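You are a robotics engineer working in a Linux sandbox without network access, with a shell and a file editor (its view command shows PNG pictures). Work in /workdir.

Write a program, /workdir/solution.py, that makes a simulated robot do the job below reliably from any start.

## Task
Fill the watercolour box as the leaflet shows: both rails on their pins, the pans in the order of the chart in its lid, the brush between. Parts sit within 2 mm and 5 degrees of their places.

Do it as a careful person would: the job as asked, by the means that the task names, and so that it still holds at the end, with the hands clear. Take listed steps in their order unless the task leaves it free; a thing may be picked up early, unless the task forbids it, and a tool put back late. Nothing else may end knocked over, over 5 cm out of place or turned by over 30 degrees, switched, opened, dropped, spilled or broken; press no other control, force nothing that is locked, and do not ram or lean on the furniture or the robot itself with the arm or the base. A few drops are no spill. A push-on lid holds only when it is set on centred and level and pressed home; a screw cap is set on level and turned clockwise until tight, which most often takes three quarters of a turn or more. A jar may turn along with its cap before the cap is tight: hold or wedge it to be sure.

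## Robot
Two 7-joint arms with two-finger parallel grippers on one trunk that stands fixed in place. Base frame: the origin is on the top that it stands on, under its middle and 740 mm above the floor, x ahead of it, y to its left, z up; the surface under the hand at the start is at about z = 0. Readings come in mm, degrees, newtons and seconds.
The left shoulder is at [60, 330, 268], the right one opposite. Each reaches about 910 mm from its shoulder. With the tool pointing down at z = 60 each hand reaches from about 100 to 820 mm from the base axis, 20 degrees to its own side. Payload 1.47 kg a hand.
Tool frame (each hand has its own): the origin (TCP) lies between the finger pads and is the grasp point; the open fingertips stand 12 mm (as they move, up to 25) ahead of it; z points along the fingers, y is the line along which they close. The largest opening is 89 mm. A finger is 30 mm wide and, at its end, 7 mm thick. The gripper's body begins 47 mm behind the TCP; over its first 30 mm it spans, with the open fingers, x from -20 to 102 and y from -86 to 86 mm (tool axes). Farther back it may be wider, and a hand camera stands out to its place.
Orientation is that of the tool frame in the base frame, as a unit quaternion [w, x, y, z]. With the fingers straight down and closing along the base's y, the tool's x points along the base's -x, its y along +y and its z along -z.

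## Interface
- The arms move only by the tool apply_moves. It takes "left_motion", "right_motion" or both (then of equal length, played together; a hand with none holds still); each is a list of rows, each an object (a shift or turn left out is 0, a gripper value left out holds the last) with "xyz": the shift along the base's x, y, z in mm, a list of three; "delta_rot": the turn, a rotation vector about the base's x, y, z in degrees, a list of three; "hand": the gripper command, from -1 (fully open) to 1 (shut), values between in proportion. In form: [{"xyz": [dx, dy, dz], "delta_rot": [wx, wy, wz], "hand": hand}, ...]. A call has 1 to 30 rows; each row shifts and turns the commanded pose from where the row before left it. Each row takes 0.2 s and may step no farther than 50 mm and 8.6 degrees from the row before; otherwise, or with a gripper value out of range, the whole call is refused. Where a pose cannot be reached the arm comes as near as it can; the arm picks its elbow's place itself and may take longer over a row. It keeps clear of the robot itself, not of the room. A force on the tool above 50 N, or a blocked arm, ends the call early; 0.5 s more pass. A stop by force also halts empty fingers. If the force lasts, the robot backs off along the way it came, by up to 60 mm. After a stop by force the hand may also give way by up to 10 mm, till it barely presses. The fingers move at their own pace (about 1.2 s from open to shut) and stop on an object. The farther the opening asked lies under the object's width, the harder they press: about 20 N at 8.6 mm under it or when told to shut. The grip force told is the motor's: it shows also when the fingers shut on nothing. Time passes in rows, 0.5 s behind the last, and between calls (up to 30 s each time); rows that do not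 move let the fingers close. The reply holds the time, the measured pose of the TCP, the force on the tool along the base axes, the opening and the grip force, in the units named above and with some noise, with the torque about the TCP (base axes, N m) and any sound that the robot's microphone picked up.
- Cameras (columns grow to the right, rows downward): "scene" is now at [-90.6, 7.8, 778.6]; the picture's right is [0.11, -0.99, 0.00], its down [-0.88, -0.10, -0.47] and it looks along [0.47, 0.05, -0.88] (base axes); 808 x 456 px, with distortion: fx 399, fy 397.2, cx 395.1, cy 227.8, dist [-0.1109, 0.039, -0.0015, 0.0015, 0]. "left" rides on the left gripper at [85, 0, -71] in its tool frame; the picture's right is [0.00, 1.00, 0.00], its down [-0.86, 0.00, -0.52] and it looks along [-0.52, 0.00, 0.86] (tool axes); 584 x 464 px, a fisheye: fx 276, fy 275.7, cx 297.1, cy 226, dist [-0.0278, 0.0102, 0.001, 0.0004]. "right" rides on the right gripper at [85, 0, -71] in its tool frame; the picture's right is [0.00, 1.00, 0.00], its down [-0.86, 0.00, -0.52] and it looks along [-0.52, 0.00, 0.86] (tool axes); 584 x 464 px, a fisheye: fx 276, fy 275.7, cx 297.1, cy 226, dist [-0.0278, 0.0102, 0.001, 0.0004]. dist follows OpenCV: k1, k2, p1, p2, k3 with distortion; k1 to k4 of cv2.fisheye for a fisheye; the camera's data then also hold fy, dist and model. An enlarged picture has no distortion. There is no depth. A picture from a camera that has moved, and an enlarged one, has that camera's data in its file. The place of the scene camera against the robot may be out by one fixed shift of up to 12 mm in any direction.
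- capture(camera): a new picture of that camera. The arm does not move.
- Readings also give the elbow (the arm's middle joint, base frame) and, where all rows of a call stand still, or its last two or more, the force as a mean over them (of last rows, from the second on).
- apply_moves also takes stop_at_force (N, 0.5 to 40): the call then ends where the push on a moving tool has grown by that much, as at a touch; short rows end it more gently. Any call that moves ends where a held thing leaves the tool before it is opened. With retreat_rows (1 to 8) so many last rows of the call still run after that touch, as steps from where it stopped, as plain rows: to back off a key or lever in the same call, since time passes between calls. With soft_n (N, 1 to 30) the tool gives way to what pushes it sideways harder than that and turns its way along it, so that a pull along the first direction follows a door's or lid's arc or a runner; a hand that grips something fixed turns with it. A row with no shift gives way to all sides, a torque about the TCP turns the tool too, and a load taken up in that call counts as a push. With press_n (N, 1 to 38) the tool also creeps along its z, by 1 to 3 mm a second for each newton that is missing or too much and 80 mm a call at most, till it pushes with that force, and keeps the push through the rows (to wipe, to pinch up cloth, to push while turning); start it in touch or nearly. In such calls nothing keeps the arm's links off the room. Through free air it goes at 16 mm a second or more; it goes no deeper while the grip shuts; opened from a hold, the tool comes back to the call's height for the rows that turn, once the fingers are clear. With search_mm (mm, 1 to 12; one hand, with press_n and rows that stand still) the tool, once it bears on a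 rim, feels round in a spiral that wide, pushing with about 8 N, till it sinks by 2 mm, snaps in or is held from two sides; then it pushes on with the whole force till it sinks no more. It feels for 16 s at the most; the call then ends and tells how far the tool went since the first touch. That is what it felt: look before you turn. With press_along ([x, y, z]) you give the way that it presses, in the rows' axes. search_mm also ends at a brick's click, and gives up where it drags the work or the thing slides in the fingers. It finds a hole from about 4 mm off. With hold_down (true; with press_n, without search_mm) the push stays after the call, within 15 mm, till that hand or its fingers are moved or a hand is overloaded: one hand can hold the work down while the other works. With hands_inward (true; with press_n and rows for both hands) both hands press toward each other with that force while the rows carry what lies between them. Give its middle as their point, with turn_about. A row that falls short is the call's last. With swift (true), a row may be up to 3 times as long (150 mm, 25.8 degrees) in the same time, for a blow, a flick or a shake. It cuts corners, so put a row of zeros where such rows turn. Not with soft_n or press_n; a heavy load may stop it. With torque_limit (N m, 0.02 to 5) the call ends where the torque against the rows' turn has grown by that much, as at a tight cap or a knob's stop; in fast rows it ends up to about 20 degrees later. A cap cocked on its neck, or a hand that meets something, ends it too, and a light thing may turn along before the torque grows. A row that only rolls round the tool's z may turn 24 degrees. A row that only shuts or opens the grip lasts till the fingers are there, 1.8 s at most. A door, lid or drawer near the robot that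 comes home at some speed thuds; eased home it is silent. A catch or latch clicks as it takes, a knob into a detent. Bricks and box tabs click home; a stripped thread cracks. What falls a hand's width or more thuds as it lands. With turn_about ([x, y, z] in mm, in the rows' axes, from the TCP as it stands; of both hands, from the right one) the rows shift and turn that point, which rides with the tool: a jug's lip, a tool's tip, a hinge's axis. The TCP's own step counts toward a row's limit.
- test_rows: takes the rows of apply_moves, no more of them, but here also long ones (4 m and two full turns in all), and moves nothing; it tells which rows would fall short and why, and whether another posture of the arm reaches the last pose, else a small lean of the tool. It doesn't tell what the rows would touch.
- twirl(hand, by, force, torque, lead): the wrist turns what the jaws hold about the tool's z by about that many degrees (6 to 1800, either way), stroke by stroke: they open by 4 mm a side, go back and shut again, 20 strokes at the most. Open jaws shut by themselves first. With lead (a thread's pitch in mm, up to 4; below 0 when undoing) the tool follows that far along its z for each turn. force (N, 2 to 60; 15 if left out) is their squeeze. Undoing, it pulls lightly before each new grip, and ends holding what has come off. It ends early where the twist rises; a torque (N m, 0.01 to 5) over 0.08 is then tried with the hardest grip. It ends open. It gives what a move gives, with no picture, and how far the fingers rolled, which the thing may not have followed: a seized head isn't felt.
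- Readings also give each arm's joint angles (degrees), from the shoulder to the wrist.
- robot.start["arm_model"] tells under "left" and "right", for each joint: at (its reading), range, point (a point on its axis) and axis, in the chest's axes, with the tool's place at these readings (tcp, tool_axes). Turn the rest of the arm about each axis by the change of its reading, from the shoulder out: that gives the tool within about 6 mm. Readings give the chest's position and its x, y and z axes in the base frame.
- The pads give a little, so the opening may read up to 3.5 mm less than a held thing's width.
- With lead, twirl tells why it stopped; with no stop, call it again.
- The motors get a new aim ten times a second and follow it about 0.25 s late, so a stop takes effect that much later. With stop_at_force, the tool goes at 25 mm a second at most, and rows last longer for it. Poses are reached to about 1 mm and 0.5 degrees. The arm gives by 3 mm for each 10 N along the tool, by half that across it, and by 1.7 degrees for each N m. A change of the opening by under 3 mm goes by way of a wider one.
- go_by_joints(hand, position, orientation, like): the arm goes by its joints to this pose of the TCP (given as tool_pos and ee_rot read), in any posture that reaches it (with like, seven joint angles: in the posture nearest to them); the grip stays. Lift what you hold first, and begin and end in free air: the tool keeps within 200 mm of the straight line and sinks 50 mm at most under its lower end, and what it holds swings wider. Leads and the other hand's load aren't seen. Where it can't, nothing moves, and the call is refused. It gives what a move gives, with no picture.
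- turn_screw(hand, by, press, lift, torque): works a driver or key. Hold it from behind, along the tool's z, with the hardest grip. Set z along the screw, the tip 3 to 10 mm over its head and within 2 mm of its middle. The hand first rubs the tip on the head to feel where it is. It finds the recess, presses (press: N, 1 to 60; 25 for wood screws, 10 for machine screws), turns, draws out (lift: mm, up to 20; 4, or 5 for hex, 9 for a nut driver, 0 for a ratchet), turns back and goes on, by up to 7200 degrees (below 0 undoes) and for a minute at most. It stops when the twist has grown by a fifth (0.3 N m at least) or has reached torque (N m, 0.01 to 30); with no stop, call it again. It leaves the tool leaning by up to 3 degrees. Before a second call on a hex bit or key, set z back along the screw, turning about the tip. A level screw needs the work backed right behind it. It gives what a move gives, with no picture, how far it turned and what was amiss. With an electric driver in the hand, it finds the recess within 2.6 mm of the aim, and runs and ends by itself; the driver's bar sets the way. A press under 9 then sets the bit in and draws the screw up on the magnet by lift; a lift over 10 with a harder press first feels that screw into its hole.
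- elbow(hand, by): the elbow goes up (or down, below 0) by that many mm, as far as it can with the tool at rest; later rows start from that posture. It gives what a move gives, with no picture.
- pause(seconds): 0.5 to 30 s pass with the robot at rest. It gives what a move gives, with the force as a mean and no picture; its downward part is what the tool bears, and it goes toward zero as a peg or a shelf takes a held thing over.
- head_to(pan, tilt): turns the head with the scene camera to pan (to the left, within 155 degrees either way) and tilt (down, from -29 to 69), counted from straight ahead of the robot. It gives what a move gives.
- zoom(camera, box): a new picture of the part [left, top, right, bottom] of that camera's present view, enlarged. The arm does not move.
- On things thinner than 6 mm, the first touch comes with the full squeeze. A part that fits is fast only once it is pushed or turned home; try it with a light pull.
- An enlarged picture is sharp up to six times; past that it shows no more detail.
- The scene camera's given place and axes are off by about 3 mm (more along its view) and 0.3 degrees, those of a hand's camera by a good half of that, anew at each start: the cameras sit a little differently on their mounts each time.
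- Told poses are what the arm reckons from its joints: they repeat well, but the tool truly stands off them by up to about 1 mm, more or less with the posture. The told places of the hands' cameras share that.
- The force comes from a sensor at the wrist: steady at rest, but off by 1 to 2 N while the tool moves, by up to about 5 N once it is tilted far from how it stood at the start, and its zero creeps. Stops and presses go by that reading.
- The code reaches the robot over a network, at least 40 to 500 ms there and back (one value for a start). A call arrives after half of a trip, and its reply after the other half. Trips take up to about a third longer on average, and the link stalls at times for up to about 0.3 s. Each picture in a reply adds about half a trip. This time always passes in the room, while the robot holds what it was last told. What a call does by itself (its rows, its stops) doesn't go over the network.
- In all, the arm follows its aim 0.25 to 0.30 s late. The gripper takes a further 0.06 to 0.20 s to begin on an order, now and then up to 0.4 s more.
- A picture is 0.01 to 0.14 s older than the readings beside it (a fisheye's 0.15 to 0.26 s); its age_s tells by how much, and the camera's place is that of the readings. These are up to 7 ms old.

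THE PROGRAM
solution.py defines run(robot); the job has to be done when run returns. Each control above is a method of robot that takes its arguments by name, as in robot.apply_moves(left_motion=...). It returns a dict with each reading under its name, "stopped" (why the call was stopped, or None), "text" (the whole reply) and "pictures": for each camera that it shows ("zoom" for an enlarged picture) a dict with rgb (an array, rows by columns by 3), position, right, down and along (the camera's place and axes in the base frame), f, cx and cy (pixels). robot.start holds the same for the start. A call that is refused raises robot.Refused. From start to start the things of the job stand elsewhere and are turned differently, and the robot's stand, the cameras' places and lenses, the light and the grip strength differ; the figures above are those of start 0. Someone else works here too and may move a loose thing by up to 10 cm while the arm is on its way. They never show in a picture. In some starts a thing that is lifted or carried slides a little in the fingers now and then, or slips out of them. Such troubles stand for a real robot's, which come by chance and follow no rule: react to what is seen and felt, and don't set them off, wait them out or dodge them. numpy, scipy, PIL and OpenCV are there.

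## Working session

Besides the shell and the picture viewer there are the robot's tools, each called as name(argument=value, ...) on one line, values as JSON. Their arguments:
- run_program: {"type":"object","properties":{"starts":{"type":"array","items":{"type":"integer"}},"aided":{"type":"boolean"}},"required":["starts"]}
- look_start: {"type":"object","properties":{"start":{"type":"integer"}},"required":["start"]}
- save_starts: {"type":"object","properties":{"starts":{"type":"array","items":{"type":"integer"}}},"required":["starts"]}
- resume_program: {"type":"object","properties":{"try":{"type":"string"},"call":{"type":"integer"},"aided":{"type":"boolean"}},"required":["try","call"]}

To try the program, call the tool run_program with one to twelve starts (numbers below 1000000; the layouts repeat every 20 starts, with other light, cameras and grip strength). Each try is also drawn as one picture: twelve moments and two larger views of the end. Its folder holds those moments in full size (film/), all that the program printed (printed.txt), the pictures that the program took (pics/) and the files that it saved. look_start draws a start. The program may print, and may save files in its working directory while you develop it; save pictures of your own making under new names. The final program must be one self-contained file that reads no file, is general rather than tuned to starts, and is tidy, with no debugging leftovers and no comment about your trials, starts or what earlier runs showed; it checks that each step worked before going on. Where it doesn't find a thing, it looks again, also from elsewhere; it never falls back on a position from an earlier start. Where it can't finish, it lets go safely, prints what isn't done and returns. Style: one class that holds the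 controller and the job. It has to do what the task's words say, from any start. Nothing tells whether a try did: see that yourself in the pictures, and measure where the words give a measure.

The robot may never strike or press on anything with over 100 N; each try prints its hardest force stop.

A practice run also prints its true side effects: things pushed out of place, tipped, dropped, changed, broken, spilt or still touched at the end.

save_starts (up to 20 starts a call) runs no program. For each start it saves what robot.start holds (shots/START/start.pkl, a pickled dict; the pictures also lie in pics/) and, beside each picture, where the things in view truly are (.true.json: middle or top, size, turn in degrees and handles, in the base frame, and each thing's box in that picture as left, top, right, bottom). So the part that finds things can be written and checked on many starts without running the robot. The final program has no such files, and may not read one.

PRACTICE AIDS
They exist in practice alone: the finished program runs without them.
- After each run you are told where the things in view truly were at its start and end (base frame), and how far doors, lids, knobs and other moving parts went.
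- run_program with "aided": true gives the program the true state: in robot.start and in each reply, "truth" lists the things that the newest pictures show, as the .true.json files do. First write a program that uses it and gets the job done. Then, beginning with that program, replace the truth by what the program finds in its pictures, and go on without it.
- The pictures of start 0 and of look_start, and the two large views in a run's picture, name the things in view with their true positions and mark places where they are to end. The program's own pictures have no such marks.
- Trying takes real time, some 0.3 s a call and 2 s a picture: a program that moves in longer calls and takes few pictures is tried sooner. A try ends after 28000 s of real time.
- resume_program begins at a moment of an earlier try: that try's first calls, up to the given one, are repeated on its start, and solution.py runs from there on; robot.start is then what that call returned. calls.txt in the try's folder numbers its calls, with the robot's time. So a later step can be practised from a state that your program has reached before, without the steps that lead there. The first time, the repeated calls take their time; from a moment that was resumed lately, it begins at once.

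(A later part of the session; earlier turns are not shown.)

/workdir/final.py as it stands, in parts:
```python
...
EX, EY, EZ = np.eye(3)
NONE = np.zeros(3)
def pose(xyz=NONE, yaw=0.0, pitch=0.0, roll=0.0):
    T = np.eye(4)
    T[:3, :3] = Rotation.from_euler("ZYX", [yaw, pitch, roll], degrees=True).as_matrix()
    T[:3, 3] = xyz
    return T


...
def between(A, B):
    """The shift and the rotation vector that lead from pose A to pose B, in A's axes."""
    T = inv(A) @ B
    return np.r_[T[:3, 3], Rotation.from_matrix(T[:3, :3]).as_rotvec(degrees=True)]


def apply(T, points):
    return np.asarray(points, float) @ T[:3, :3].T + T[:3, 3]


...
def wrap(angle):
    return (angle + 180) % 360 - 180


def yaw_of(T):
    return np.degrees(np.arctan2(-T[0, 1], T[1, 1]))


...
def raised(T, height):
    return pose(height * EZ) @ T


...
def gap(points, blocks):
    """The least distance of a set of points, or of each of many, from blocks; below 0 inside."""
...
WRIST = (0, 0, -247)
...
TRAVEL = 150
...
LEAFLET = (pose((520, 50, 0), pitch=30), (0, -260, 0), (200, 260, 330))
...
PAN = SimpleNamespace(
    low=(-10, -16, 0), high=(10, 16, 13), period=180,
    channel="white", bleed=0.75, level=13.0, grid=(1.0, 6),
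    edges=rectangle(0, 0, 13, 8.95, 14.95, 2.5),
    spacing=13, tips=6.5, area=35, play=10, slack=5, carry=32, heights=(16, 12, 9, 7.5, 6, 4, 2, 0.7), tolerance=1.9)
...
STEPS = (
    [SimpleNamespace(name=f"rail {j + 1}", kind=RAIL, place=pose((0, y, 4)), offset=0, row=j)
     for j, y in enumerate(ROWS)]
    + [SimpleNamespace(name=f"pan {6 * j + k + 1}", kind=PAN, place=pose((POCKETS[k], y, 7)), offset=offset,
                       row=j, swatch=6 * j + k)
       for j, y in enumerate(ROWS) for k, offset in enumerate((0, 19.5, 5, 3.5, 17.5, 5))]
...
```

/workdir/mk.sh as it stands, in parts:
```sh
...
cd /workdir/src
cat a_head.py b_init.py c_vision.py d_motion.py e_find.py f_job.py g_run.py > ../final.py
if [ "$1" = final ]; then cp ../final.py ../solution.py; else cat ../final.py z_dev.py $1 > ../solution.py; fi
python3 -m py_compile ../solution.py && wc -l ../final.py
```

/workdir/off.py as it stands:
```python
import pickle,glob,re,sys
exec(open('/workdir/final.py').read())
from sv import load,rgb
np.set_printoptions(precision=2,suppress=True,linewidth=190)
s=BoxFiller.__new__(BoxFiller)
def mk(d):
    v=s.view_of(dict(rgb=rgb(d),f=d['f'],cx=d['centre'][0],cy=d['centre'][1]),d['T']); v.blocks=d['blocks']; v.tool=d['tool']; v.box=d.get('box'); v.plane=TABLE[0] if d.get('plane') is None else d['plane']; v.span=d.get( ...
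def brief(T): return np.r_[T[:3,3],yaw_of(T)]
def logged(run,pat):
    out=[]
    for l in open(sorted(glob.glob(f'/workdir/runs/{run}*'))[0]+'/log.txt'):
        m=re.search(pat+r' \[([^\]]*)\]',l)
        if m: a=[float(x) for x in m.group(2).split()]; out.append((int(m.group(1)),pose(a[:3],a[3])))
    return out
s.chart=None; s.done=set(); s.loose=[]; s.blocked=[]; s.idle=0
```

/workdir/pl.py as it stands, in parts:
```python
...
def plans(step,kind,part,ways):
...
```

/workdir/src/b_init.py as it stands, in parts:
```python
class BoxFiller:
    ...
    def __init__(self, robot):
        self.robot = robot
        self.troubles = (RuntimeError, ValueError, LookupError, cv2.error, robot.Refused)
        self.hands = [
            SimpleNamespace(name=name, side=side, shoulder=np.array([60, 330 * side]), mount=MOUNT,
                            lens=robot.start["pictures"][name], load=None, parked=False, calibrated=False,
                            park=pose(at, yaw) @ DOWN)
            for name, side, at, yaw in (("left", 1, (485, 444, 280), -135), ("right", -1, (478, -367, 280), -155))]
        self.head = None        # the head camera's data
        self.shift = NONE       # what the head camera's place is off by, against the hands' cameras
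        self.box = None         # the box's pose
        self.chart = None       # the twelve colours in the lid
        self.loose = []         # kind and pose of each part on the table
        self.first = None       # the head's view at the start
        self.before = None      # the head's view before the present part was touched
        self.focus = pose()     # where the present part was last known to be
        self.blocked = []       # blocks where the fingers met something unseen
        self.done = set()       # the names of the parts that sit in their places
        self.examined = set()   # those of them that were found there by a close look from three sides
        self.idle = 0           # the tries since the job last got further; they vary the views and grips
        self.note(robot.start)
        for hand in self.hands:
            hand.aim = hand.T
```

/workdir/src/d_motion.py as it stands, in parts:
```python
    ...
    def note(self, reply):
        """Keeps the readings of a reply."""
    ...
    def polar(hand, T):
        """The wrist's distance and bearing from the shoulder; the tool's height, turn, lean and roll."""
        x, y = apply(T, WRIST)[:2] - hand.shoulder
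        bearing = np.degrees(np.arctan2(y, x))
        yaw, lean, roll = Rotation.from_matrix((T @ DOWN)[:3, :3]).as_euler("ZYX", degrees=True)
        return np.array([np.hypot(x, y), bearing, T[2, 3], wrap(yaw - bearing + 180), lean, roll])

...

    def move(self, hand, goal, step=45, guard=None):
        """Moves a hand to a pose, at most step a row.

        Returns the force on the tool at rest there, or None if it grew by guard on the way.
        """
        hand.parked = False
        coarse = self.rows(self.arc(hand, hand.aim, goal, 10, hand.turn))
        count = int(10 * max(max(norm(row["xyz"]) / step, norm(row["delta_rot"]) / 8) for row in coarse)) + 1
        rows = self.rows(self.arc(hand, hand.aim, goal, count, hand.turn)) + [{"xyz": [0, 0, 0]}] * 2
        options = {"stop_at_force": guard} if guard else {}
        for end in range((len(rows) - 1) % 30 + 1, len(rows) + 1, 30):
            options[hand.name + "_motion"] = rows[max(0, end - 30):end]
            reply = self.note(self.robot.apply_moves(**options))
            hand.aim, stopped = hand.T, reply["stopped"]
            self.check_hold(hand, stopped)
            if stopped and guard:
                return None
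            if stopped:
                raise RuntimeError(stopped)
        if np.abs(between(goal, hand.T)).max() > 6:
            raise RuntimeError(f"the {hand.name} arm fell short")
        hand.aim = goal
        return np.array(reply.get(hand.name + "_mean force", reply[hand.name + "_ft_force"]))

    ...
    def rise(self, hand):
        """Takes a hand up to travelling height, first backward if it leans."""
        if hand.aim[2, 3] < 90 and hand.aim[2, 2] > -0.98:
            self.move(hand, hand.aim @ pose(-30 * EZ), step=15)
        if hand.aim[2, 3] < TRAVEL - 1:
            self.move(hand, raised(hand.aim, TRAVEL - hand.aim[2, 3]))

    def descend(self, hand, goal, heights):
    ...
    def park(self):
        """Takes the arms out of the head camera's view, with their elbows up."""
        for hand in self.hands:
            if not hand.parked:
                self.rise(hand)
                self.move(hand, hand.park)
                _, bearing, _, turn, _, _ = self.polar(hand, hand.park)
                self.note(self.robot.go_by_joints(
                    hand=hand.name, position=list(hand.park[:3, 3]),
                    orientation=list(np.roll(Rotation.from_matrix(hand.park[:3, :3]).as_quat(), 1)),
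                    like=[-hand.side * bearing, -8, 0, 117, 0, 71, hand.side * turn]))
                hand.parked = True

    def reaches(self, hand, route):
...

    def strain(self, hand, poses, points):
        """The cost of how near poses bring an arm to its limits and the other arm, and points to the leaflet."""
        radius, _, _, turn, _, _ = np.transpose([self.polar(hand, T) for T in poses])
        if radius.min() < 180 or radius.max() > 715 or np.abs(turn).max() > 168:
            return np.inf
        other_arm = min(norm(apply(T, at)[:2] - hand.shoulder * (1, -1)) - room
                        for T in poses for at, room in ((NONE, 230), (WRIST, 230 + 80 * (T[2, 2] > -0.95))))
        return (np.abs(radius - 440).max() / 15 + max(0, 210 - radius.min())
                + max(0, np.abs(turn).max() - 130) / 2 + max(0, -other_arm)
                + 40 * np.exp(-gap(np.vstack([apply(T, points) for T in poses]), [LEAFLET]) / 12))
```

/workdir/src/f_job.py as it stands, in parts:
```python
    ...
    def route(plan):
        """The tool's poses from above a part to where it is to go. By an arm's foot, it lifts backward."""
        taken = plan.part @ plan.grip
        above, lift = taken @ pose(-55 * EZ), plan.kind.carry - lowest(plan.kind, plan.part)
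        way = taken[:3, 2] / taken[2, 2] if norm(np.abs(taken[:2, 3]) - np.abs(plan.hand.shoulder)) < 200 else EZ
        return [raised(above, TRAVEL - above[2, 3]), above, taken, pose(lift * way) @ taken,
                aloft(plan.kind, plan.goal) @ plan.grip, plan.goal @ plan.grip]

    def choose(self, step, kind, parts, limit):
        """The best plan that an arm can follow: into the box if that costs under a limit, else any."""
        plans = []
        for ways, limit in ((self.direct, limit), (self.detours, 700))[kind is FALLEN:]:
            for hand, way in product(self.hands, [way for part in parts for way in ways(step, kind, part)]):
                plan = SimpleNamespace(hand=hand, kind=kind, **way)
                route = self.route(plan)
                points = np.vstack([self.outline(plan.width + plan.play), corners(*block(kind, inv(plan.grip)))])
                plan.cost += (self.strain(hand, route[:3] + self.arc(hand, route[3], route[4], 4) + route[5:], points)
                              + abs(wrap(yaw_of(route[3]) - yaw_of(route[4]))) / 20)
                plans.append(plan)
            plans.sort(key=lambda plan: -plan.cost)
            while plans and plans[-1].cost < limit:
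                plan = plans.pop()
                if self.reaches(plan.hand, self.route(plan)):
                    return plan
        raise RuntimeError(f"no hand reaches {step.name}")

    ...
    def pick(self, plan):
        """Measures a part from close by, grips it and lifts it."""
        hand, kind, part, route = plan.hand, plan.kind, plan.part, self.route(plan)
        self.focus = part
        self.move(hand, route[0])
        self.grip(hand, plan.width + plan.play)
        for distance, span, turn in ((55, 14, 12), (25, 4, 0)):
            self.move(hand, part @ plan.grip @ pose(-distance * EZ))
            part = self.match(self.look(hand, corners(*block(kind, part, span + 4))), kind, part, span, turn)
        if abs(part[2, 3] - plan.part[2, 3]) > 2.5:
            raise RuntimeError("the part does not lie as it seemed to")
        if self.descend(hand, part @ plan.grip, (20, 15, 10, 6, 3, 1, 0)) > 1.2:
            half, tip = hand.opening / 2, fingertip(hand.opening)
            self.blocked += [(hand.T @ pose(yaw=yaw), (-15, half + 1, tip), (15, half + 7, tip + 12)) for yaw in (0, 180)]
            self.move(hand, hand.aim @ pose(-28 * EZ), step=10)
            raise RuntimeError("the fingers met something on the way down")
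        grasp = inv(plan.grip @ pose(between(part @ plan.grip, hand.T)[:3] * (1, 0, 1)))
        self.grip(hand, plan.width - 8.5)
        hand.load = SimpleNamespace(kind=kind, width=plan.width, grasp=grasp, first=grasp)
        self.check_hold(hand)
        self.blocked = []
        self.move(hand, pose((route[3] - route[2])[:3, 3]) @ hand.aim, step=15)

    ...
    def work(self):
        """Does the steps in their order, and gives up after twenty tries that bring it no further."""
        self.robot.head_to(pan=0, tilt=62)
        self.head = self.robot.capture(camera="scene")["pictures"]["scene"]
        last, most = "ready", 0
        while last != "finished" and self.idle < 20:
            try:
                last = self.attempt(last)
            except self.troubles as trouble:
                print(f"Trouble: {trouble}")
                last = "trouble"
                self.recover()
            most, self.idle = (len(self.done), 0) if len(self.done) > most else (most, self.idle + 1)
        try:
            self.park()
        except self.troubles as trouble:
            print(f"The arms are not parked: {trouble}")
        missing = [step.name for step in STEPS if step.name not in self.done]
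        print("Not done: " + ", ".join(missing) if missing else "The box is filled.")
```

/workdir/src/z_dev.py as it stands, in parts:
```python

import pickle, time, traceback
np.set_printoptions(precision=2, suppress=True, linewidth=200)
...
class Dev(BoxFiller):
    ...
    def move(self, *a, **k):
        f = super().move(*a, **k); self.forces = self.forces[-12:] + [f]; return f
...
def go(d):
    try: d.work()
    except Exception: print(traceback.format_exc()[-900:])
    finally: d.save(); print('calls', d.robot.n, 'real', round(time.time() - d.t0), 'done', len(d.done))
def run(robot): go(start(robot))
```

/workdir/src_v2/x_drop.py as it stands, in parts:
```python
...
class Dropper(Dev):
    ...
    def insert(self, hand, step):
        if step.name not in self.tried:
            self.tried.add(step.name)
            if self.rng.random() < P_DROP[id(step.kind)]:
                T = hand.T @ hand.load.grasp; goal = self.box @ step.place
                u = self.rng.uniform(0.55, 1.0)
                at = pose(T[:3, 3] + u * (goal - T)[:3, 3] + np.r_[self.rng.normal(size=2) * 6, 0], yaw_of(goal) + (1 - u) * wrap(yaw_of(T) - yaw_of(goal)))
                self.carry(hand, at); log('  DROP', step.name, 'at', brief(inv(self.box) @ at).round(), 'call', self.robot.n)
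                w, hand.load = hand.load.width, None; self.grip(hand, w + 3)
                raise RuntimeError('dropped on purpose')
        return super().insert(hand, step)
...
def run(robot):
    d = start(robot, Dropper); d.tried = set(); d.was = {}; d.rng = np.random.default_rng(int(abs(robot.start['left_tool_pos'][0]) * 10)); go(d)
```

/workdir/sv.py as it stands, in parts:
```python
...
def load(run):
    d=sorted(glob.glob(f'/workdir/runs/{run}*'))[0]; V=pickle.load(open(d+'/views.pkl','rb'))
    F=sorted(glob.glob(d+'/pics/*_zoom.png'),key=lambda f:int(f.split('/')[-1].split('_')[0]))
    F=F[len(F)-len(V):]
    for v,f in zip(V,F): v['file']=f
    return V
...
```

View /workdir/m0.png

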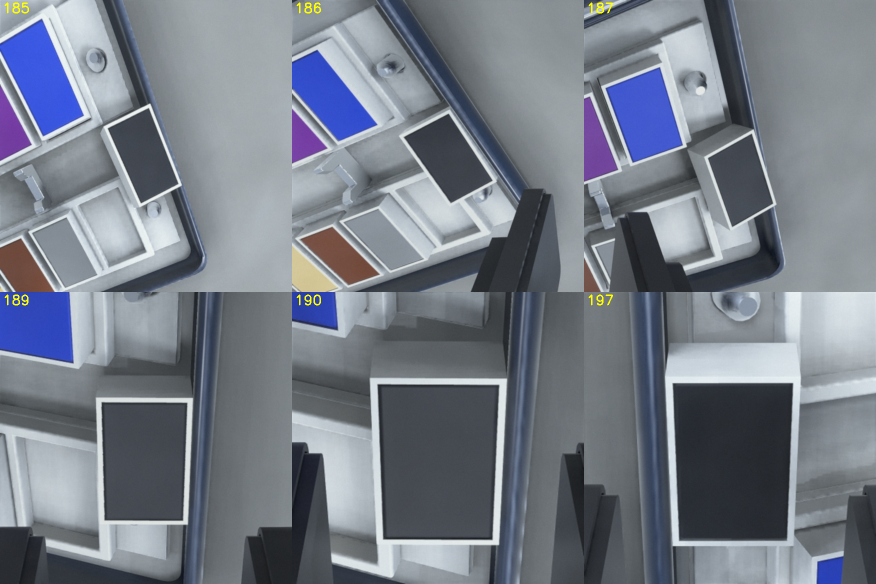

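```bash
cd /workdir; python3 - <<'E'
def sub(p,a,b):
    s=open('src/'+p).read(); assert s.count(a)==1,(p,a,s.count(a)); open('src/'+p,'w').write(s.replace(a,b))
sub('d_motion.py','''    def move(self, hand, goal, step=45, guard=None):
        """Moves a hand to a pose, at most step a row.
''','''    def move(self, hand, goal, step=45, guard=None, exact=True):
        """Moves a hand to a pose, at most step a row; unless exact, as near to it as it gets.
''')
sub('d_motion.py','''        if np.abs(between(goal, hand.T)).max() > 6:
            raise RuntimeError(f"the {hand.name} arm fell short")
        hand.aim = goal
''','''        if np.abs(between(goal, hand.T)).max() < 6:
            hand.aim = goal
        elif exact:
            raise RuntimeError(f"the {hand.name} arm fell short")
''')
sub('d_motion.py','''        """Takes a hand up to travelling height, first backward if it leans."""
        if hand.aim[2, 3] < 90 and hand.aim[2, 2] > -0.98:
            self.move(hand, hand.aim @ pose(-30 * EZ), step=15)
        if hand.aim[2, 3] < TRAVEL - 1:
            self.move(hand, raised(hand.aim, TRAVEL - hand.aim[2, 3]))
''','''        """Takes a hand up to travelling height: first backward if it leans, and off the trunk if need be."""
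        if hand.aim[2, 3] < 90 and hand.aim[2, 2] > -0.98:
            self.move(hand, hand.aim @ pose(-30 * EZ), step=15, exact=False)
        for ahead in (0, 60):
            if hand.aim[2, 3] < TRAVEL - 10:
                self.move(hand, pose((ahead, 0, TRAVEL - hand.aim[2, 3])) @ hand.aim, exact=False)
''')
sub('d_motion.py','''                self.move(hand, hand.park)
''','''                self.move(hand, hand.park, exact=False)
''')
sub('d_motion.py','''                hand.parked = True
''','''                hand.aim, hand.parked = hand.park, True
''')
s=open('src/d_motion.py').read()
a=s.index('    def strain')
s=s[:a]+'''    def strain(self, hand, poses, points):
        """The cost of how near poses bring an arm to its limits, the trunk and the other arm.

        It also counts how near they bring some points on the tool to the leaflet.
        """
        radius, _, _, turn, _, _ = np.transpose([self.polar(hand, T) for T in poses])
        if radius.min() < 214 or radius.max() > 715 or np.abs(turn).max() > 168:
            return np.inf
        tools, wrists = (np.array([apply(T, at)[:2] for T in poses]) for at in (NONE, WRIST))
        other, leaning = hand.shoulder * (1, -1), norm(tools - wrists, axis=1) > 60
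        crowding = np.r_[230 - norm(tools - other, axis=1), leaning * (310 - norm(wrists - other, axis=1)),
                         leaning * 2 * (110 - wrists[:, 0]), 0].max()
        return (np.abs(radius - 440).max() / 15 + max(0, 230 - radius.min()) + max(0, np.abs(turn).max() - 130) / 2
                + crowding + 40 * np.exp(-gap(np.vstack([apply(T, points) for T in poses]), [LEAFLET]) / 12))

'''
open('src/d_motion.py','w').write(s)
sub('b_init.py','''        self.note(robot.start)
''','''        self.tried = []         # the hand and the tool's pose of each grip among those tries
        self.note(robot.start)
''')
sub('f_job.py','''                              + abs(wrap(yaw_of(route[3]) - yaw_of(route[4]))) / 20)
''','''                              + abs(wrap(yaw_of(route[3]) - yaw_of(route[4]))) / 20
                              + 40 * sum(other is hand and norm(between(T, route[2])) < 20 for other, T in self.tried))
''')
sub('f_job.py','''        self.focus = part
''','''        self.focus = part
        self.tried.append((hand, route[2]))
''')
sub('f_job.py','''            most, self.idle = (len(self.done), 0) if len(self.done) > most else (most, self.idle + 1)
''','''            self.idle += 1
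            if len(self.done) > most:
                most, self.idle, self.tried = len(self.done), 0, []
''')
sub('x_drop.py','step.name not in self.tried','step.name not in self.once')
sub('x_drop.py','self.tried.add','self.once.add')
sub('x_drop.py','d.tried = set()','d.once = set()')
sub('z_dev.py',"'done', len(d.done))","'done', len(d.done), 'MB', resource.getrusage(0).ru_maxrss // 1024, 'cpu', round(time.process_time()))")
sub('z_dev.py',"import pickle, time","import resource, pickle, time")
E
tail -c 300 src/d_motion.py | cat -A | tail -3; head -2 src/e_find.py; ./mk.sh; sed -i 's/s.idle=0$/s.idle=0; s.tried=[]/' off.py
cat > tall.py <<'E'
"""plan costs for every pan of every layout, from the truth"""
from pl import *
import json
from multiprocessing import Pool
NAMES='yellow orange red pink purple blue teal green beige brown grey black'.split()
def one(k):
    f=glob.glob(f'shots/{k}/**/*scene*.true.json',recursive=True)[0]; J=json.load(open(f)); J=J if isinstance(J,list) else J['things']
    P=lambda t,z=0: pose((*t['centre'][:2],z),t['yaw'])
    s.box=P([t for t in J if 'box' in t['name']][0]); out=[]
    pans=[[P(t) for t in J if t['name'].startswith(n)] for n in NAMES]
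    for i,T in enumerate(pans):
        if not T: out.append(f'{i+1}?'); continue
        s.done={x.name for x in STEPS[:i+2]}; s.loose=[(PAN,Q[0]) for Q in pans[i:] if Q]
        p=plans(STEPS[i+2],PAN,T[0],s.direct)[0]
        if p.cost>55:
            q=plans(STEPS[i+2],PAN,T[0],s.detours)[0] if p.cost>100 else None
            out.append(f'{i+1}@{T[0][:2,3].round()} {p.hand.name[0]}{p.cost:.0f}'+(f' det {q.hand.name[0]}{q.cost:.0f}' if q else ''))
    return f'{k}: '+'; '.join(out)
with Pool(2) as p:
    for l in p.imap(one,range(20)): print(l)
E
python3 tall.py
```

```text
        return (np.abs(radius - 440).max() / 15 + max(0, 230 - radius.min()) + max(0, np.abs(turn).max() - 130) / 2$
                + crowding + 40 * np.exp(-gap(np.vstack([apply(T, points) for T in poses]), [LEAFLET]) / 12))$
$
    # ---------------------------------------------------------------- taking pictures

1154 ../final.py
0: 
1: 9@[184. 225.] r84; 11@[120. 216.] r111 det l143
2: 3@[ 180. -178.] l64; 11@[147. 272.] r133 det l151
3: 11@[163. 229.] r100 det l131
4: 
5: 2@[371. -98.] r412 det r95; 4@[160. 177.] r64; 11@[ 99. 218.] r120 det l144
6: 1@[164. 200.] r84; 11@[175. 275.] r130 det l143
7: 4@[202. 234.] r78; 11@[126. 268.] r146 det l159
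8: 
9: 11@[118. 206.] r93
10: 4@[174. 209.] r80; 11@[162. 278.] r128 det l142
11: 4@[172. 186.] r62; 11@[139. 253.] r126 det l147
12: 1@[230. 321.] r90; 4@[129. 191.] r90; 11@[192. 208.] r67
13: 4@[163. 227.] r102 det l141; 7@[ 209. -199.] l63
14: 1@[176. 260.] r118 det l144; 4@[155. 186.] r72; 11@[118. 247.] r145 det l145
15: 11@[223. 287.] r78
16: 1@[261. 315.] r58; 11@[181. 218.] r85
17: 11@[158. 212.] r80
18: 4@[180. 217.] r84
19: 4@[137. 184.] r80; 11@[213. 288.] r104 det l131
```

run_program(starts=[41,42,43,45,46,47,50,51,53,54])

```text
start 41: the program ran to its end; ended at 997 s after 612 calls; force stops 0; side effects: none; picture: runs/033_start41/film.png
truly, at the start (base frame, mm): watercolour box middle [274.0, 62.0, 10.0], turned -89.0 degrees; pan rail middle [432.0, 276.0, 4.0], turned -91.0 degrees; pan rail middle [438.0, -147.0, 4.0], turned -80.0 degrees; yellow paint pan middle [309.0, 276.0, 7.0], turned -82.0 degrees; orange paint pan middle [368.0, -96.0, 7.0], turned -95.0 degrees; red paint pan middle [298.0, -182.0, 7.0], turned -76.0 degrees; pink paint pan middle [142.0, 122.0, 7.0], turned -152.0 degrees; purple paint pan middle [370.0, 268.0, 7.0], turned -99.0 degrees; blue paint pan middle [152.0, -11.0, 7.0], turned -57.0 degrees; teal paint pan middle [142.0, -71.0, 7.0], turned -127.0 degrees; green paint pan middle [361.0, 217.0, 7.0], turned -84.0 degrees; beige paint pan middle [184.0, 225.0, 7.0], turned -82.0 degrees; brown paint pan middle [294.0, -110.0, 7.0], turned -90.0 degrees; grey paint pan middle [120.0, 216.0, 7.0], turned -121.0 degrees; black paint pan middle [236.0, -211.0, 7.0], turned -28.0 degrees; travel brush middle [499.0, 229.0, 17.0], turned -81.0 degrees
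truly, at the end (base frame, mm): watercolour box middle [274.0, 62.0, 10.0], turned -89.0 degrees; pan rail middle [244.0, 62.0, 8.0], turned -89.0 degrees; pan rail middle [305.0, 62.0, 8.0], turned -89.0 degrees; yellow paint pan middle [303.0, 121.0, 14.0], turned -89.0 degrees; orange paint pan middle [304.0, 97.0, 14.0], turned -89.0 degrees; red paint pan middle [304.0, 73.0, 14.0], turned -89.0 degrees; pink paint pan middle [305.0, 50.0, 14.0], turned -90.0 degrees; purple paint pan middle [305.0, 26.0, 14.0], turned -89.0 degrees; blue paint pan middle [305.0, 3.0, 14.0], turned -89.0 degrees; teal paint pan middle [244.0, 120.0, 14.0], turned -89.0 degrees; green paint pan middle [244.0, 97.0, 14.0], turned -89.0 degrees; beige paint pan middle [244.0, 74.0, 14.0], turned -89.0 degrees; brown paint pan middle [244.0, 50.0, 14.0], turned -89.0 degrees; grey paint pan middle [245.0, 26.0, 14.0], turned -89.0 degrees; black paint pan middle [245.0, 3.0, 14.0], turned -89.0 degrees; travel brush middle [274.0, 62.0, 17.0], turned -89.0 degrees
Trouble: a thing is no longer where it was seen
The box is filled.
calls 612 real 1285 done 15 MB 233 cpu 114

start 42: the program ran to its end; ended at 1159 s after 632 calls; force stops 0; side effects: none; picture: runs/033_start42/film.png
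truly, at the start (base frame, mm): watercolour box middle [267.0, 33.0, 10.0], turned -87.0 degrees; pan rail middle [431.0, 265.0, 4.0], turned -88.0 degrees; pan rail middle [476.0, -165.0, 4.0], turned -91.0 degrees; yellow paint pan middle [318.0, 285.0, 7.0], turned -77.0 degrees; orange paint pan middle [401.0, -116.0, 7.0], turned -109.0 degrees; red paint pan middle [180.0, -178.0, 7.0], turned -94.0 degrees; pink paint pan middle [233.0, 193.0, 7.0], turned -73.0 degrees; purple paint pan middle [371.0, 303.0, 7.0], turned -160.0 degrees; blue paint pan middle [224.0, -116.0, 7.0], turned -90.0 degrees; teal paint pan middle [121.0, -73.0, 7.0], turned -75.0 degrees; green paint pan middle [288.0, 160.0, 7.0], turned -83.0 degrees; beige paint pan middle [311.0, 240.0, 7.0], turned -104.0 degrees; brown paint pan middle [304.0, -127.0, 7.0], turned -101.0 degrees; grey paint pan middle [147.0, 272.0, 7.0], turned -66.0 degrees; black paint pan middle [280.0, -221.0, 7.0], turned -81.0 degrees; travel brush middle [490.0, 280.0, 17.0], turned -95.0 degrees
truly, at the end (base frame, mm): watercolour box middle [210.0, 11.0, 10.0], turned -80.0 degrees; pan rail middle [240.0, 17.0, 8.0], turned -80.0 degrees; pan rail middle [180.0, 6.0, 8.0], turned -80.0 degrees; yellow paint pan middle [230.0, 75.0, 14.0], turned -80.0 degrees; orange paint pan middle [234.0, 51.0, 14.0], turned -80.0 degrees; red paint pan middle [238.0, 29.0, 14.0], turned -80.0 degrees; pink paint pan middle [242.0, 5.0, 14.0], turned -80.0 degrees; purple paint pan middle [247.0, -18.0, 14.0], turned 100.0 degrees; blue paint pan middle [250.0, -41.0, 14.0], turned -80.0 degrees; teal paint pan middle [170.0, 64.0, 14.0], turned -80.0 degrees; green paint pan middle [174.0, 41.0, 14.0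], turned 100.0 degrees; beige paint pan middle [178.0, 18.0, 14.0], turned -80.0 degrees; brown paint pan middle [182.0, -5.0, 14.0], turned -80.0 degrees; grey paint pan middle [186.0, -29.0, 14.0], turned -80.0 degrees; black paint pan middle [190.0, -52.0, 14.0], turned -80.0 degrees; travel brush middle [210.0, 11.0, 17.0], turned -80.0 degrees
Trouble: the box does not show clearly
The box is filled.
calls 632 real 1326 done 15 MB 230 cpu 93

start 43: the program ran to its end; ended at 1157 s after 682 calls; force stops 0; side effects: none; picture: runs/033_start43/film.png
truly, at the start (base frame, mm): watercolour box middle [276.0, 44.0, 10.0], turned -83.0 degrees; pan rail middle [435.0, 263.0, 4.0], turned -90.0 degrees; pan rail middle [454.0, -144.0, 4.0], turned -108.0 degrees; yellow paint pan middle [321.0, 270.0, 7.0], turned -96.0 degrees; orange paint pan middle [364.0, -97.0, 7.0], turned -92.0 degrees; red paint pan middle [366.0, -205.0, 7.0], turned -85.0 degrees; pink paint pan middle [142.0, 146.0, 7.0], turned -57.0 degrees; purple paint pan middle [301.0, 316.0, 7.0], turned 158.0 degrees; blue paint pan middle [195.0, -113.0, 7.0], turned -95.0 degrees; teal paint pan middle [176.0, -157.0, 7.0], turned 22.0 degrees; green paint pan middle [357.0, 202.0, 7.0], turned -121.0 degrees; beige paint pan middle [276.0, 196.0, 7.0], turned -86.0 degrees; brown paint pan middle [279.0, -129.0, 7.0], turned -83.0 degrees; grey paint pan middle [163.0, 229.0, 7.0], turned -117.0 degrees; black paint pan middle [371.0, -138.0, 7.0], turned -69.0 degrees; travel brush middle [499.0, 248.0, 17.0], turned -85.0 degrees
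truly, at the end (base frame, mm): watercolour box middle [277.0, 43.0, 10.0], turned -83.0 degrees; pan rail middle [247.0, 40.0, 8.0], turned -83.0 degrees; pan rail middle [307.0, 47.0, 8.0], turned -83.0 degrees; yellow paint pan middle [300.0, 105.0, 14.0], turned -83.0 degrees; orange paint pan middle [302.0, 82.0, 14.0], turned 97.0 degrees; red paint pan middle [306.0, 59.0, 14.0], turned 97.0 degrees; pink paint pan middle [309.0, 35.0, 14.0], turned -83.0 degrees; purple paint pan middle [311.0, 12.0, 14.0], turned 97.0 degrees; blue paint pan middle [314.0, -11.0, 14.0], turned -83.0 degrees; teal paint pan middle [240.0, 97.0, 14.0], turned -83.0 degrees; green paint pan middle [243.0, 74.0, 14.0], turned -83.0 degrees; beige paint pan middle [246.0, 51.0, 14.0], turned -83.0 degrees; brown paint pan middle [249.0, 28.0, 14.0], turned -83.0 degrees; grey paint pan middle [252.0, 4.0, 14.0], turned -83.0 degrees; black paint pan middle [255.0, -18.0, 14.0], turned -83.0 degrees; travel brush middle [277.0, 43.0, 17.0], turned -83.0 degrees
Trouble: a thing is no longer where it was seen
Trouble: rail 2 does not sit in its place
Trouble: the part is not in the fingers
pan 9 does not show in its place
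The box is filled.
calls 682 real 1394 done 15 MB 236 cpu 159

start 45: the program ran to its end; ended at 989 s after 684 calls; force stops 0; side effects: none; picture: runs/033_start45/film.png
truly, at the start (base frame, mm): watercolour box middle [247.0, 24.0, 10.0], turned -88.0 degrees; pan rail middle [439.0, 259.0, 4.0], turned -87.0 degrees; pan rail middle [444.0, -174.0, 4.0], turned -88.0 degrees; yellow paint pan middle [281.0, 317.0, 7.0], turned -86.0 degrees; orange paint pan middle [371.0, -98.0, 7.0], turned -93.0 degrees; red paint pan middle [280.0, -139.0, 7.0], turned -92.0 degrees; pink paint pan middle [160.0, 177.0, 7.0], turned -125.0 degrees; purple paint pan middle [326.0, 262.0, 7.0], turned -61.0 degrees; blue paint pan middle [142.0, 15.0, 7.0], turned -86.0 degrees; teal paint pan middle [191.0, -112.0, 7.0], turned -78.0 degrees; green paint pan middle [360.0, 196.0, 7.0], turned -137.0 degrees; beige paint pan middle [254.0, 220.0, 7.0], turned -118.0 degrees; brown paint pan middle [296.0, -100.0, 7.0], turned -93.0 degrees; grey paint pan middle [99.0, 218.0, 7.0], turned -124.0 degrees; black paint pan middle [378.0, -139.0, 7.0], turned -79.0 degrees; travel brush middle [497.0, 244.0, 17.0], turned -83.0 degrees
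truly, at the end (base frame, mm): watercolour box middle [247.0, 24.0, 10.0], turned -88.0 degrees; pan rail middle [217.0, 24.0, 8.0], turned -88.0 degrees; pan rail middle [277.0, 25.0, 8.0], turned -88.0 degrees; yellow paint pan middle [276.0, 84.0, 14.0], turned -89.0 degrees; orange paint pan middle [276.0, 60.0, 14.0], turned -88.0 degrees; red paint pan middle [277.0, 37.0, 14.0], turned -89.0 degrees; pink paint pan middle [278.0, 14.0, 14.0], turned -89.0 degrees; purple paint pan middle [279.0, -10.0, 14.0], turned -89.0 degrees; blue paint pan middle [279.0, -33.0, 14.0], turned -89.0 degrees; teal paint pan middle [215.0, 82.0, 14.0], turned -88.0 degrees; green paint pan middle [216.0, 58.0, 14.0], turned -88.0 degrees; beige paint pan middle [217.0, 35.0, 14.0], turned -88.0 degrees; brown paint pan middle [218.0, 12.0, 14.0], turned -89.0 degrees; grey paint pan middle [218.0, -12.0, 14.0], turned -88.0 degrees; black paint pan middle [219.0, -35.0, 14.0], turned -88.0 degrees; travel brush middle [247.0, 24.0, 17.0], turned -88.0 degrees
Trouble: brush does not sit in its place
Trouble: a thing is no longer where it was seen
The box is filled.
calls 684 real 1222 done 15 MB 229 cpu 117

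start 46: the program ran to its end; ended at 954 s after 635 calls; force stops 0; side effects: none; picture: runs/033_start46/film.png
truly, at the start (base frame, mm): watercolour box middle [288.0, 54.0, 10.0], turned -95.0 degrees; pan rail middle [420.0, 281.0, 4.0], turned -94.0 degrees; pan rail middle [442.0, -172.0, 4.0], turned -83.0 degrees; yellow paint pan middle [164.0, 200.0, 7.0], turned 140.0 degrees; orange paint pan middle [379.0, -98.0, 7.0], turned 152.0 degrees; red paint pan middle [177.0, -158.0, 7.0], turned -92.0 degrees; pink paint pan middle [145.0, 90.0, 7.0], turned -34.0 degrees; purple paint pan middle [298.0, 267.0, 7.0], turned -57.0 degrees; blue paint pan middle [209.0, -82.0, 7.0], turned -31.0 degrees; teal paint pan middle [298.0, -149.0, 7.0], turned -105.0 degrees; green paint pan middle [355.0, 240.0, 7.0], turned -97.0 degrees; beige paint pan middle [233.0, 222.0, 7.0], turned -88.0 degrees; brown paint pan middle [322.0, -86.0, 7.0], turned -108.0 degrees; grey paint pan middle [175.0, 275.0, 7.0], turned -130.0 degrees; black paint pan middle [279.0, -209.0, 7.0], turned -125.0 degrees; travel brush middle [496.0, 230.0, 17.0], turned -92.0 degrees
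truly, at the end (base frame, mm): watercolour box middle [287.0, 54.0, 10.0], turned -95.0 degrees; pan rail middle [258.0, 57.0, 8.0], turned -96.0 degrees; pan rail middle [318.0, 52.0, 8.0], turned -95.0 degrees; yellow paint pan middle [323.0, 110.0, 14.0], turned 84.0 degrees; orange paint pan middle [321.0, 87.0, 14.0], turned 85.0 degrees; red paint pan middle [319.0, 64.0, 14.0], turned 84.0 degrees; pink paint pan middle [317.0, 40.0, 14.0], turned -95.0 degrees; purple paint pan middle [315.0, 17.0, 14.0], turned 84.0 degrees; blue paint pan middle [312.0, -6.0, 14.0], turned -96.0 degrees; teal paint pan middle [263.0, 115.0, 14.0], turned -95.0 degrees; green paint pan middle [261.0, 92.0, 14.0], turned -96.0 degrees; beige paint pan middle [258.0, 69.0, 14.0], turned -96.0 degrees; brown paint pan middle [256.0, 45.0, 14.0], turned -96.0 degrees; grey paint pan middle [254.0, 22.0, 14.0], turned -96.0 degrees; black paint pan middle [252.0, -1.0, 14.0], turned -96.0 degrees; travel brush middle [288.0, 54.0, 17.0], turned -96.0 degrees
The box is filled.
calls 635 real 1177 done 15 MB 228 cpu 100

start 47: the program ran to its end; ended at 1183 s after 648 calls; force stops 0; side effects: none; picture: runs/033_start47/film.png
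truly, at the start (base frame, mm): watercolour box middle [275.0, 69.0, 10.0], turned -96.0 degrees; pan rail middle [435.0, 263.0, 4.0], turned -90.0 degrees; pan rail middle [473.0, -165.0, 4.0], turned -100.0 degrees; yellow paint pan middle [276.0, 278.0, 7.0], turned -77.0 degrees; orange paint pan middle [388.0, -135.0, 7.0], turned -100.0 degrees; red paint pan middle [286.0, -208.0, 7.0], turned -85.0 degrees; pink paint pan middle [202.0, 234.0, 7.0], turned 87.0 degrees; purple paint pan middle [339.0, 321.0, 7.0], turned -105.0 degrees; blue paint pan middle [146.0, 9.0, 7.0], turned -69.0 degrees; teal paint pan middle [269.0, -142.0, 7.0], turned -94.0 degrees; green paint pan middle [365.0, 240.0, 7.0], turned -97.0 degrees; beige paint pan middle [285.0, 230.0, 7.0], turned -128.0 degrees; brown paint pan middle [271.0, -77.0, 7.0], turned -97.0 degrees; grey paint pan middle [126.0, 268.0, 7.0], turned -55.0 degrees; black paint pan middle [397.0, -195.0, 7.0], turned 124.0 degrees; travel brush middle [490.0, 288.0, 17.0], turned -89.0 degrees
truly, at the end (base frame, mm): watercolour box middle [274.0, 70.0, 10.0], turned -96.0 degrees; pan rail middle [304.0, 66.0, 8.0], turned -97.0 degrees; pan rail middle [245.0, 73.0, 8.0], turned -96.0 degrees; yellow paint pan middle [310.0, 125.0, 14.0], turned -97.0 degrees; orange paint pan middle [308.0, 101.0, 14.0], turned -97.0 degrees; red paint pan middle [305.0, 78.0, 14.0], turned -96.0 degrees; pink paint pan middle [303.0, 54.0, 14.0], turned 84.0 degrees; purple paint pan middle [300.0, 31.0, 14.0], turned -97.0 degrees; blue paint pan middle [298.0, 8.0, 14.0], turned -97.0 degrees; teal paint pan middle [251.0, 132.0, 14.0], turned -96.0 degrees; green paint pan middle [248.0, 108.0, 14.0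], turned -96.0 degrees; beige paint pan middle [246.0, 85.0, 14.0], turned -96.0 degrees; brown paint pan middle [243.0, 62.0, 14.0], turned -96.0 degrees; grey paint pan middle [241.0, 38.0, 14.0], turned -96.0 degrees; black paint pan middle [239.0, 15.0, 14.0], turned 84.0 degrees; travel brush middle [274.0, 70.0, 17.0], turned -96.0 degrees
pan 9 does not show in its place
pan 10 does not show in its place
pan 11 does not show in its place
pan 12 does not show in its place
The box is filled.
calls 648 real 1496 done 15 MB 237 cpu 171

start 50: the program ran to its end; ended at 1055 s after 646 calls; force stops 0; side effects: none; picture: runs/033_start50/film.png
truly, at the start (base frame, mm): watercolour box middle [303.0, 70.0, 10.0], turned -89.0 degrees; pan rail middle [435.0, 263.0, 4.0], turned -90.0 degrees; pan rail middle [422.0, -131.0, 4.0], turned -88.0 degrees; yellow paint pan middle [185.0, 164.0, 7.0], turned -56.0 degrees; orange paint pan middle [347.0, -95.0, 7.0], turned -100.0 degrees; red paint pan middle [291.0, -160.0, 7.0], turned -117.0 degrees; pink paint pan middle [174.0, 209.0, 7.0], turned -95.0 degrees; purple paint pan middle [288.0, 275.0, 7.0], turned 12.0 degrees; blue paint pan middle [168.0, -114.0, 7.0], turned -102.0 degrees; teal paint pan middle [227.0, -121.0, 7.0], turned -77.0 degrees; green paint pan middle [371.0, 245.0, 7.0], turned -67.0 degrees; beige paint pan middle [278.0, 209.0, 7.0], turned 105.0 degrees; brown paint pan middle [152.0, -17.0, 7.0], turned 33.0 degrees; grey paint pan middle [162.0, 278.0, 7.0], turned -86.0 degrees; black paint pan middle [364.0, -210.0, 7.0], turned -11.0 degrees; travel brush middle [489.0, 298.0, 17.0], turned -90.0 degrees
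truly, at the end (base frame, mm): watercolour box middle [303.0, 69.0, 10.0], turned -88.0 degrees; pan rail middle [273.0, 68.0, 8.0], turned -88.0 degrees; pan rail middle [334.0, 70.0, 8.0], turned -88.0 degrees; yellow paint pan middle [332.0, 128.0, 14.0], turned 92.0 degrees; orange paint pan middle [333.0, 105.0, 14.0], turned -88.0 degrees; red paint pan middle [333.0, 81.0, 14.0], turned -88.0 degrees; pink paint pan middle [334.0, 58.0, 14.0], turned -89.0 degrees; purple paint pan middle [335.0, 34.0, 14.0], turned -88.0 degrees; blue paint pan middle [336.0, 11.0, 14.0], turned -88.0 degrees; teal paint pan middle [271.0, 126.0, 14.0], turned -88.0 degrees; green paint pan middle [272.0, 103.0, 14.0], turned -88.0 degrees; beige paint pan middle [273.0, 79.0, 14.0], turned 91.0 degrees; brown paint pan middle [273.0, 56.0, 14.0], turned 91.0 degrees; grey paint pan middle [274.0, 33.0, 14.0], turned -88.0 degrees; black paint pan middle [275.0, 10.0, 14.0], turned 91.0 degrees; travel brush middle [303.0, 69.0, 17.0], turned -88.0 degrees
Trouble: a thing is no longer where it was seen
The box is filled.
calls 646 real 1341 done 15 MB 232 cpu 120

start 51: the program ran to its end; ended at 900 s after 589 calls; force stops 0; side effects: none; picture: runs/033_start51/film.png
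truly, at the start (base frame, mm): watercolour box middle [237.0, 53.0, 10.0], turned -96.0 degrees; pan rail middle [435.0, 263.0, 4.0], turned -90.0 degrees; pan rail middle [491.0, -90.0, 4.0], turned -91.0 degrees; yellow paint pan middle [299.0, 293.0, 7.0], turned -84.0 degrees; orange paint pan middle [414.0, -99.0, 7.0], turned -72.0 degrees; red paint pan middle [301.0, -172.0, 7.0], turned -147.0 degrees; pink paint pan middle [172.0, 186.0, 7.0], turned 87.0 degrees; purple paint pan middle [349.0, 256.0, 7.0], turned -168.0 degrees; blue paint pan middle [156.0, -88.0, 7.0], turned 152.0 degrees; teal paint pan middle [220.0, -170.0, 7.0], turned -112.0 degrees; green paint pan middle [374.0, 188.0, 7.0], turned -80.0 degrees; beige paint pan middle [255.0, 200.0, 7.0], turned -115.0 degrees; brown paint pan middle [318.0, -116.0, 7.0], turned -84.0 degrees; grey paint pan middle [139.0, 253.0, 7.0], turned -80.0 degrees; black paint pan middle [325.0, -221.0, 7.0], turned -96.0 degrees; travel brush middle [493.0, 241.0, 17.0], turned -86.0 degrees
truly, at the end (base frame, mm): watercolour box middle [237.0, 53.0, 10.0], turned -96.0 degrees; pan rail middle [267.0, 50.0, 8.0], turned -96.0 degrees; pan rail middle [206.0, 56.0, 8.0], turned -96.0 degrees; yellow paint pan middle [273.0, 108.0, 14.0], turned -96.0 degrees; orange paint pan middle [270.0, 85.0, 14.0], turned -96.0 degrees; red paint pan middle [268.0, 62.0, 14.0], turned -95.0 degrees; pink paint pan middle [266.0, 38.0, 14.0], turned 84.0 degrees; purple paint pan middle [264.0, 15.0, 14.0], turned -96.0 degrees; blue paint pan middle [261.0, -8.0, 14.0], turned 84.0 degrees; teal paint pan middle [212.0, 114.0, 14.0], turned -96.0 degrees; green paint pan middle [210.0, 91.0, 14.0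], turned -96.0 degrees; beige paint pan middle [207.0, 68.0, 14.0], turned -96.0 degrees; brown paint pan middle [205.0, 45.0, 14.0], turned -96.0 degrees; grey paint pan middle [203.0, 21.0, 14.0], turned -96.0 degrees; black paint pan middle [201.0, -2.0, 14.0], turned -96.0 degrees; travel brush middle [236.0, 53.0, 17.0], turned -96.0 degrees
The box is filled.
calls 589 real 1131 done 15 MB 228 cpu 91

start 53: the program ran to its end; ended at 969 s after 660 calls; force stops 0; side effects: none; picture: runs/033_start53/film.png
truly, at the start (base frame, mm): watercolour box middle [263.0, 83.0, 10.0], turned -90.0 degrees; pan rail middle [435.0, 264.0, 4.0], turned -90.0 degrees; pan rail middle [461.0, -136.0, 4.0], turned -88.0 degrees; yellow paint pan middle [342.0, 323.0, 7.0], turned 13.0 degrees; orange paint pan middle [374.0, -107.0, 7.0], turned -84.0 degrees; red paint pan middle [192.0, -57.0, 7.0], turned -62.0 degrees; pink paint pan middle [163.0, 227.0, 7.0], turned -87.0 degrees; purple paint pan middle [271.0, 333.0, 7.0], turned -117.0 degrees; blue paint pan middle [129.0, -71.0, 7.0], turned 9.0 degrees; teal paint pan middle [209.0, -199.0, 7.0], turned 174.0 degrees; green paint pan middle [357.0, 259.0, 7.0], turned -105.0 degrees; beige paint pan middle [255.0, 222.0, 7.0], turned 102.0 degrees; brown paint pan middle [290.0, -80.0, 7.0], turned -87.0 degrees; grey paint pan middle [153.0, 153.0, 7.0], turned -126.0 degrees; black paint pan middle [299.0, -199.0, 7.0], turned -113.0 degrees; travel brush middle [493.0, 259.0, 17.0], turned -101.0 degrees
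truly, at the end (base frame, mm): watercolour box middle [263.0, 83.0, 10.0], turned -90.0 degrees; pan rail middle [233.0, 82.0, 8.0], turned -90.0 degrees; pan rail middle [294.0, 82.0, 8.0], turned -90.0 degrees; yellow paint pan middle [294.0, 141.0, 14.0], turned 90.0 degrees; orange paint pan middle [294.0, 117.0, 14.0], turned -90.0 degrees; red paint pan middle [294.0, 93.0, 14.0], turned -90.0 degrees; pink paint pan middle [294.0, 70.0, 14.0], turned -90.0 degrees; purple paint pan middle [294.0, 47.0, 14.0], turned 90.0 degrees; blue paint pan middle [294.0, 23.0, 14.0], turned 90.0 degrees; teal paint pan middle [233.0, 141.0, 13.0], turned 90.0 degrees; green paint pan middle [233.0, 117.0, 13.0], turned -90.0 degrees; beige paint pan middle [233.0, 94.0, 13.0], turned 90.0 degrees; brown paint pan middle [233.0, 70.0, 13.0], turned -90.0 degrees; grey paint pan middle [233.0, 47.0, 13.0], turned -90.0 degrees; black paint pan middle [233.0, 23.0, 13.0], turned -90.0 degrees; travel brush middle [263.0, 82.0, 17.0], turned -90.0 degrees
Trouble: the part is not in the fingers
Trouble: the part is not in the fingers
The box is filled.
calls 660 real 1292 done 15 MB 236 cpu 131

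start 54: the program ran to its end; ended at 1231 s after 664 calls; force stops 0; side effects: none; picture: runs/033_start54/film.png
truly, at the start (base frame, mm): watercolour box middle [270.0, 57.0, 10.0], turned -85.0 degrees; pan rail middle [431.0, 275.0, 4.0], turned -104.0 degrees; pan rail middle [460.0, -139.0, 4.0], turned -112.0 degrees; yellow paint pan middle [176.0, 260.0, 7.0], turned -59.0 degrees; orange paint pan middle [351.0, -123.0, 7.0], turned -84.0 degrees; red paint pan middle [162.0, -130.0, 7.0], turned -96.0 degrees; pink paint pan middle [155.0, 186.0, 7.0], turned 86.0 degrees; purple paint pan middle [287.0, 290.0, 7.0], turned 65.0 degrees; blue paint pan middle [233.0, -110.0, 7.0], turned -123.0 degrees; teal paint pan middle [214.0, -176.0, 7.0], turned -107.0 degrees; green paint pan middle [239.0, 223.0, 7.0], turned -67.0 degrees; beige paint pan middle [307.0, 244.0, 7.0], turned -90.0 degrees; brown paint pan middle [168.0, -85.0, 7.0], turned 12.0 degrees; grey paint pan middle [118.0, 247.0, 7.0], turned -129.0 degrees; black paint pan middle [321.0, -218.0, 7.0], turned 0.0 degrees; travel brush middle [502.0, 293.0, 17.0], turned -89.0 degrees
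truly, at the end (base frame, mm): watercolour box middle [270.0, 58.0, 10.0], turned -85.0 degrees; pan rail middle [300.0, 60.0, 8.0], turned -85.0 degrees; pan rail middle [240.0, 55.0, 8.0], turned -85.0 degrees; yellow paint pan middle [295.0, 119.0, 14.0], turned -85.0 degrees; orange paint pan middle [297.0, 95.0, 14.0], turned -85.0 degrees; red paint pan middle [299.0, 72.0, 14.0], turned 95.0 degrees; pink paint pan middle [301.0, 49.0, 14.0], turned 95.0 degrees; purple paint pan middle [303.0, 25.0, 14.0], turned -85.0 degrees; blue paint pan middle [305.0, 2.0, 14.0], turned -85.0 degrees; teal paint pan middle [235.0, 114.0, 14.0], turned -85.0 degrees; green paint pan middle [237.0, 90.0, 14.0], turned -85.0 degrees; beige paint pan middle [239.0, 67.0, 14.0], turned -85.0 degrees; brown paint pan middle [241.0, 44.0, 14.0], turned 95.0 degrees; grey paint pan middle [244.0, 20.0, 14.0], turned -85.0 degrees; black paint pan middle [246.0, -3.0, 14.0], turned 95.0 degrees; travel brush middle [270.0, 58.0, 17.0], turned -85.0 degrees
The box is filled.
calls 664 real 1399 done 15 MB 231 cpu 104
```

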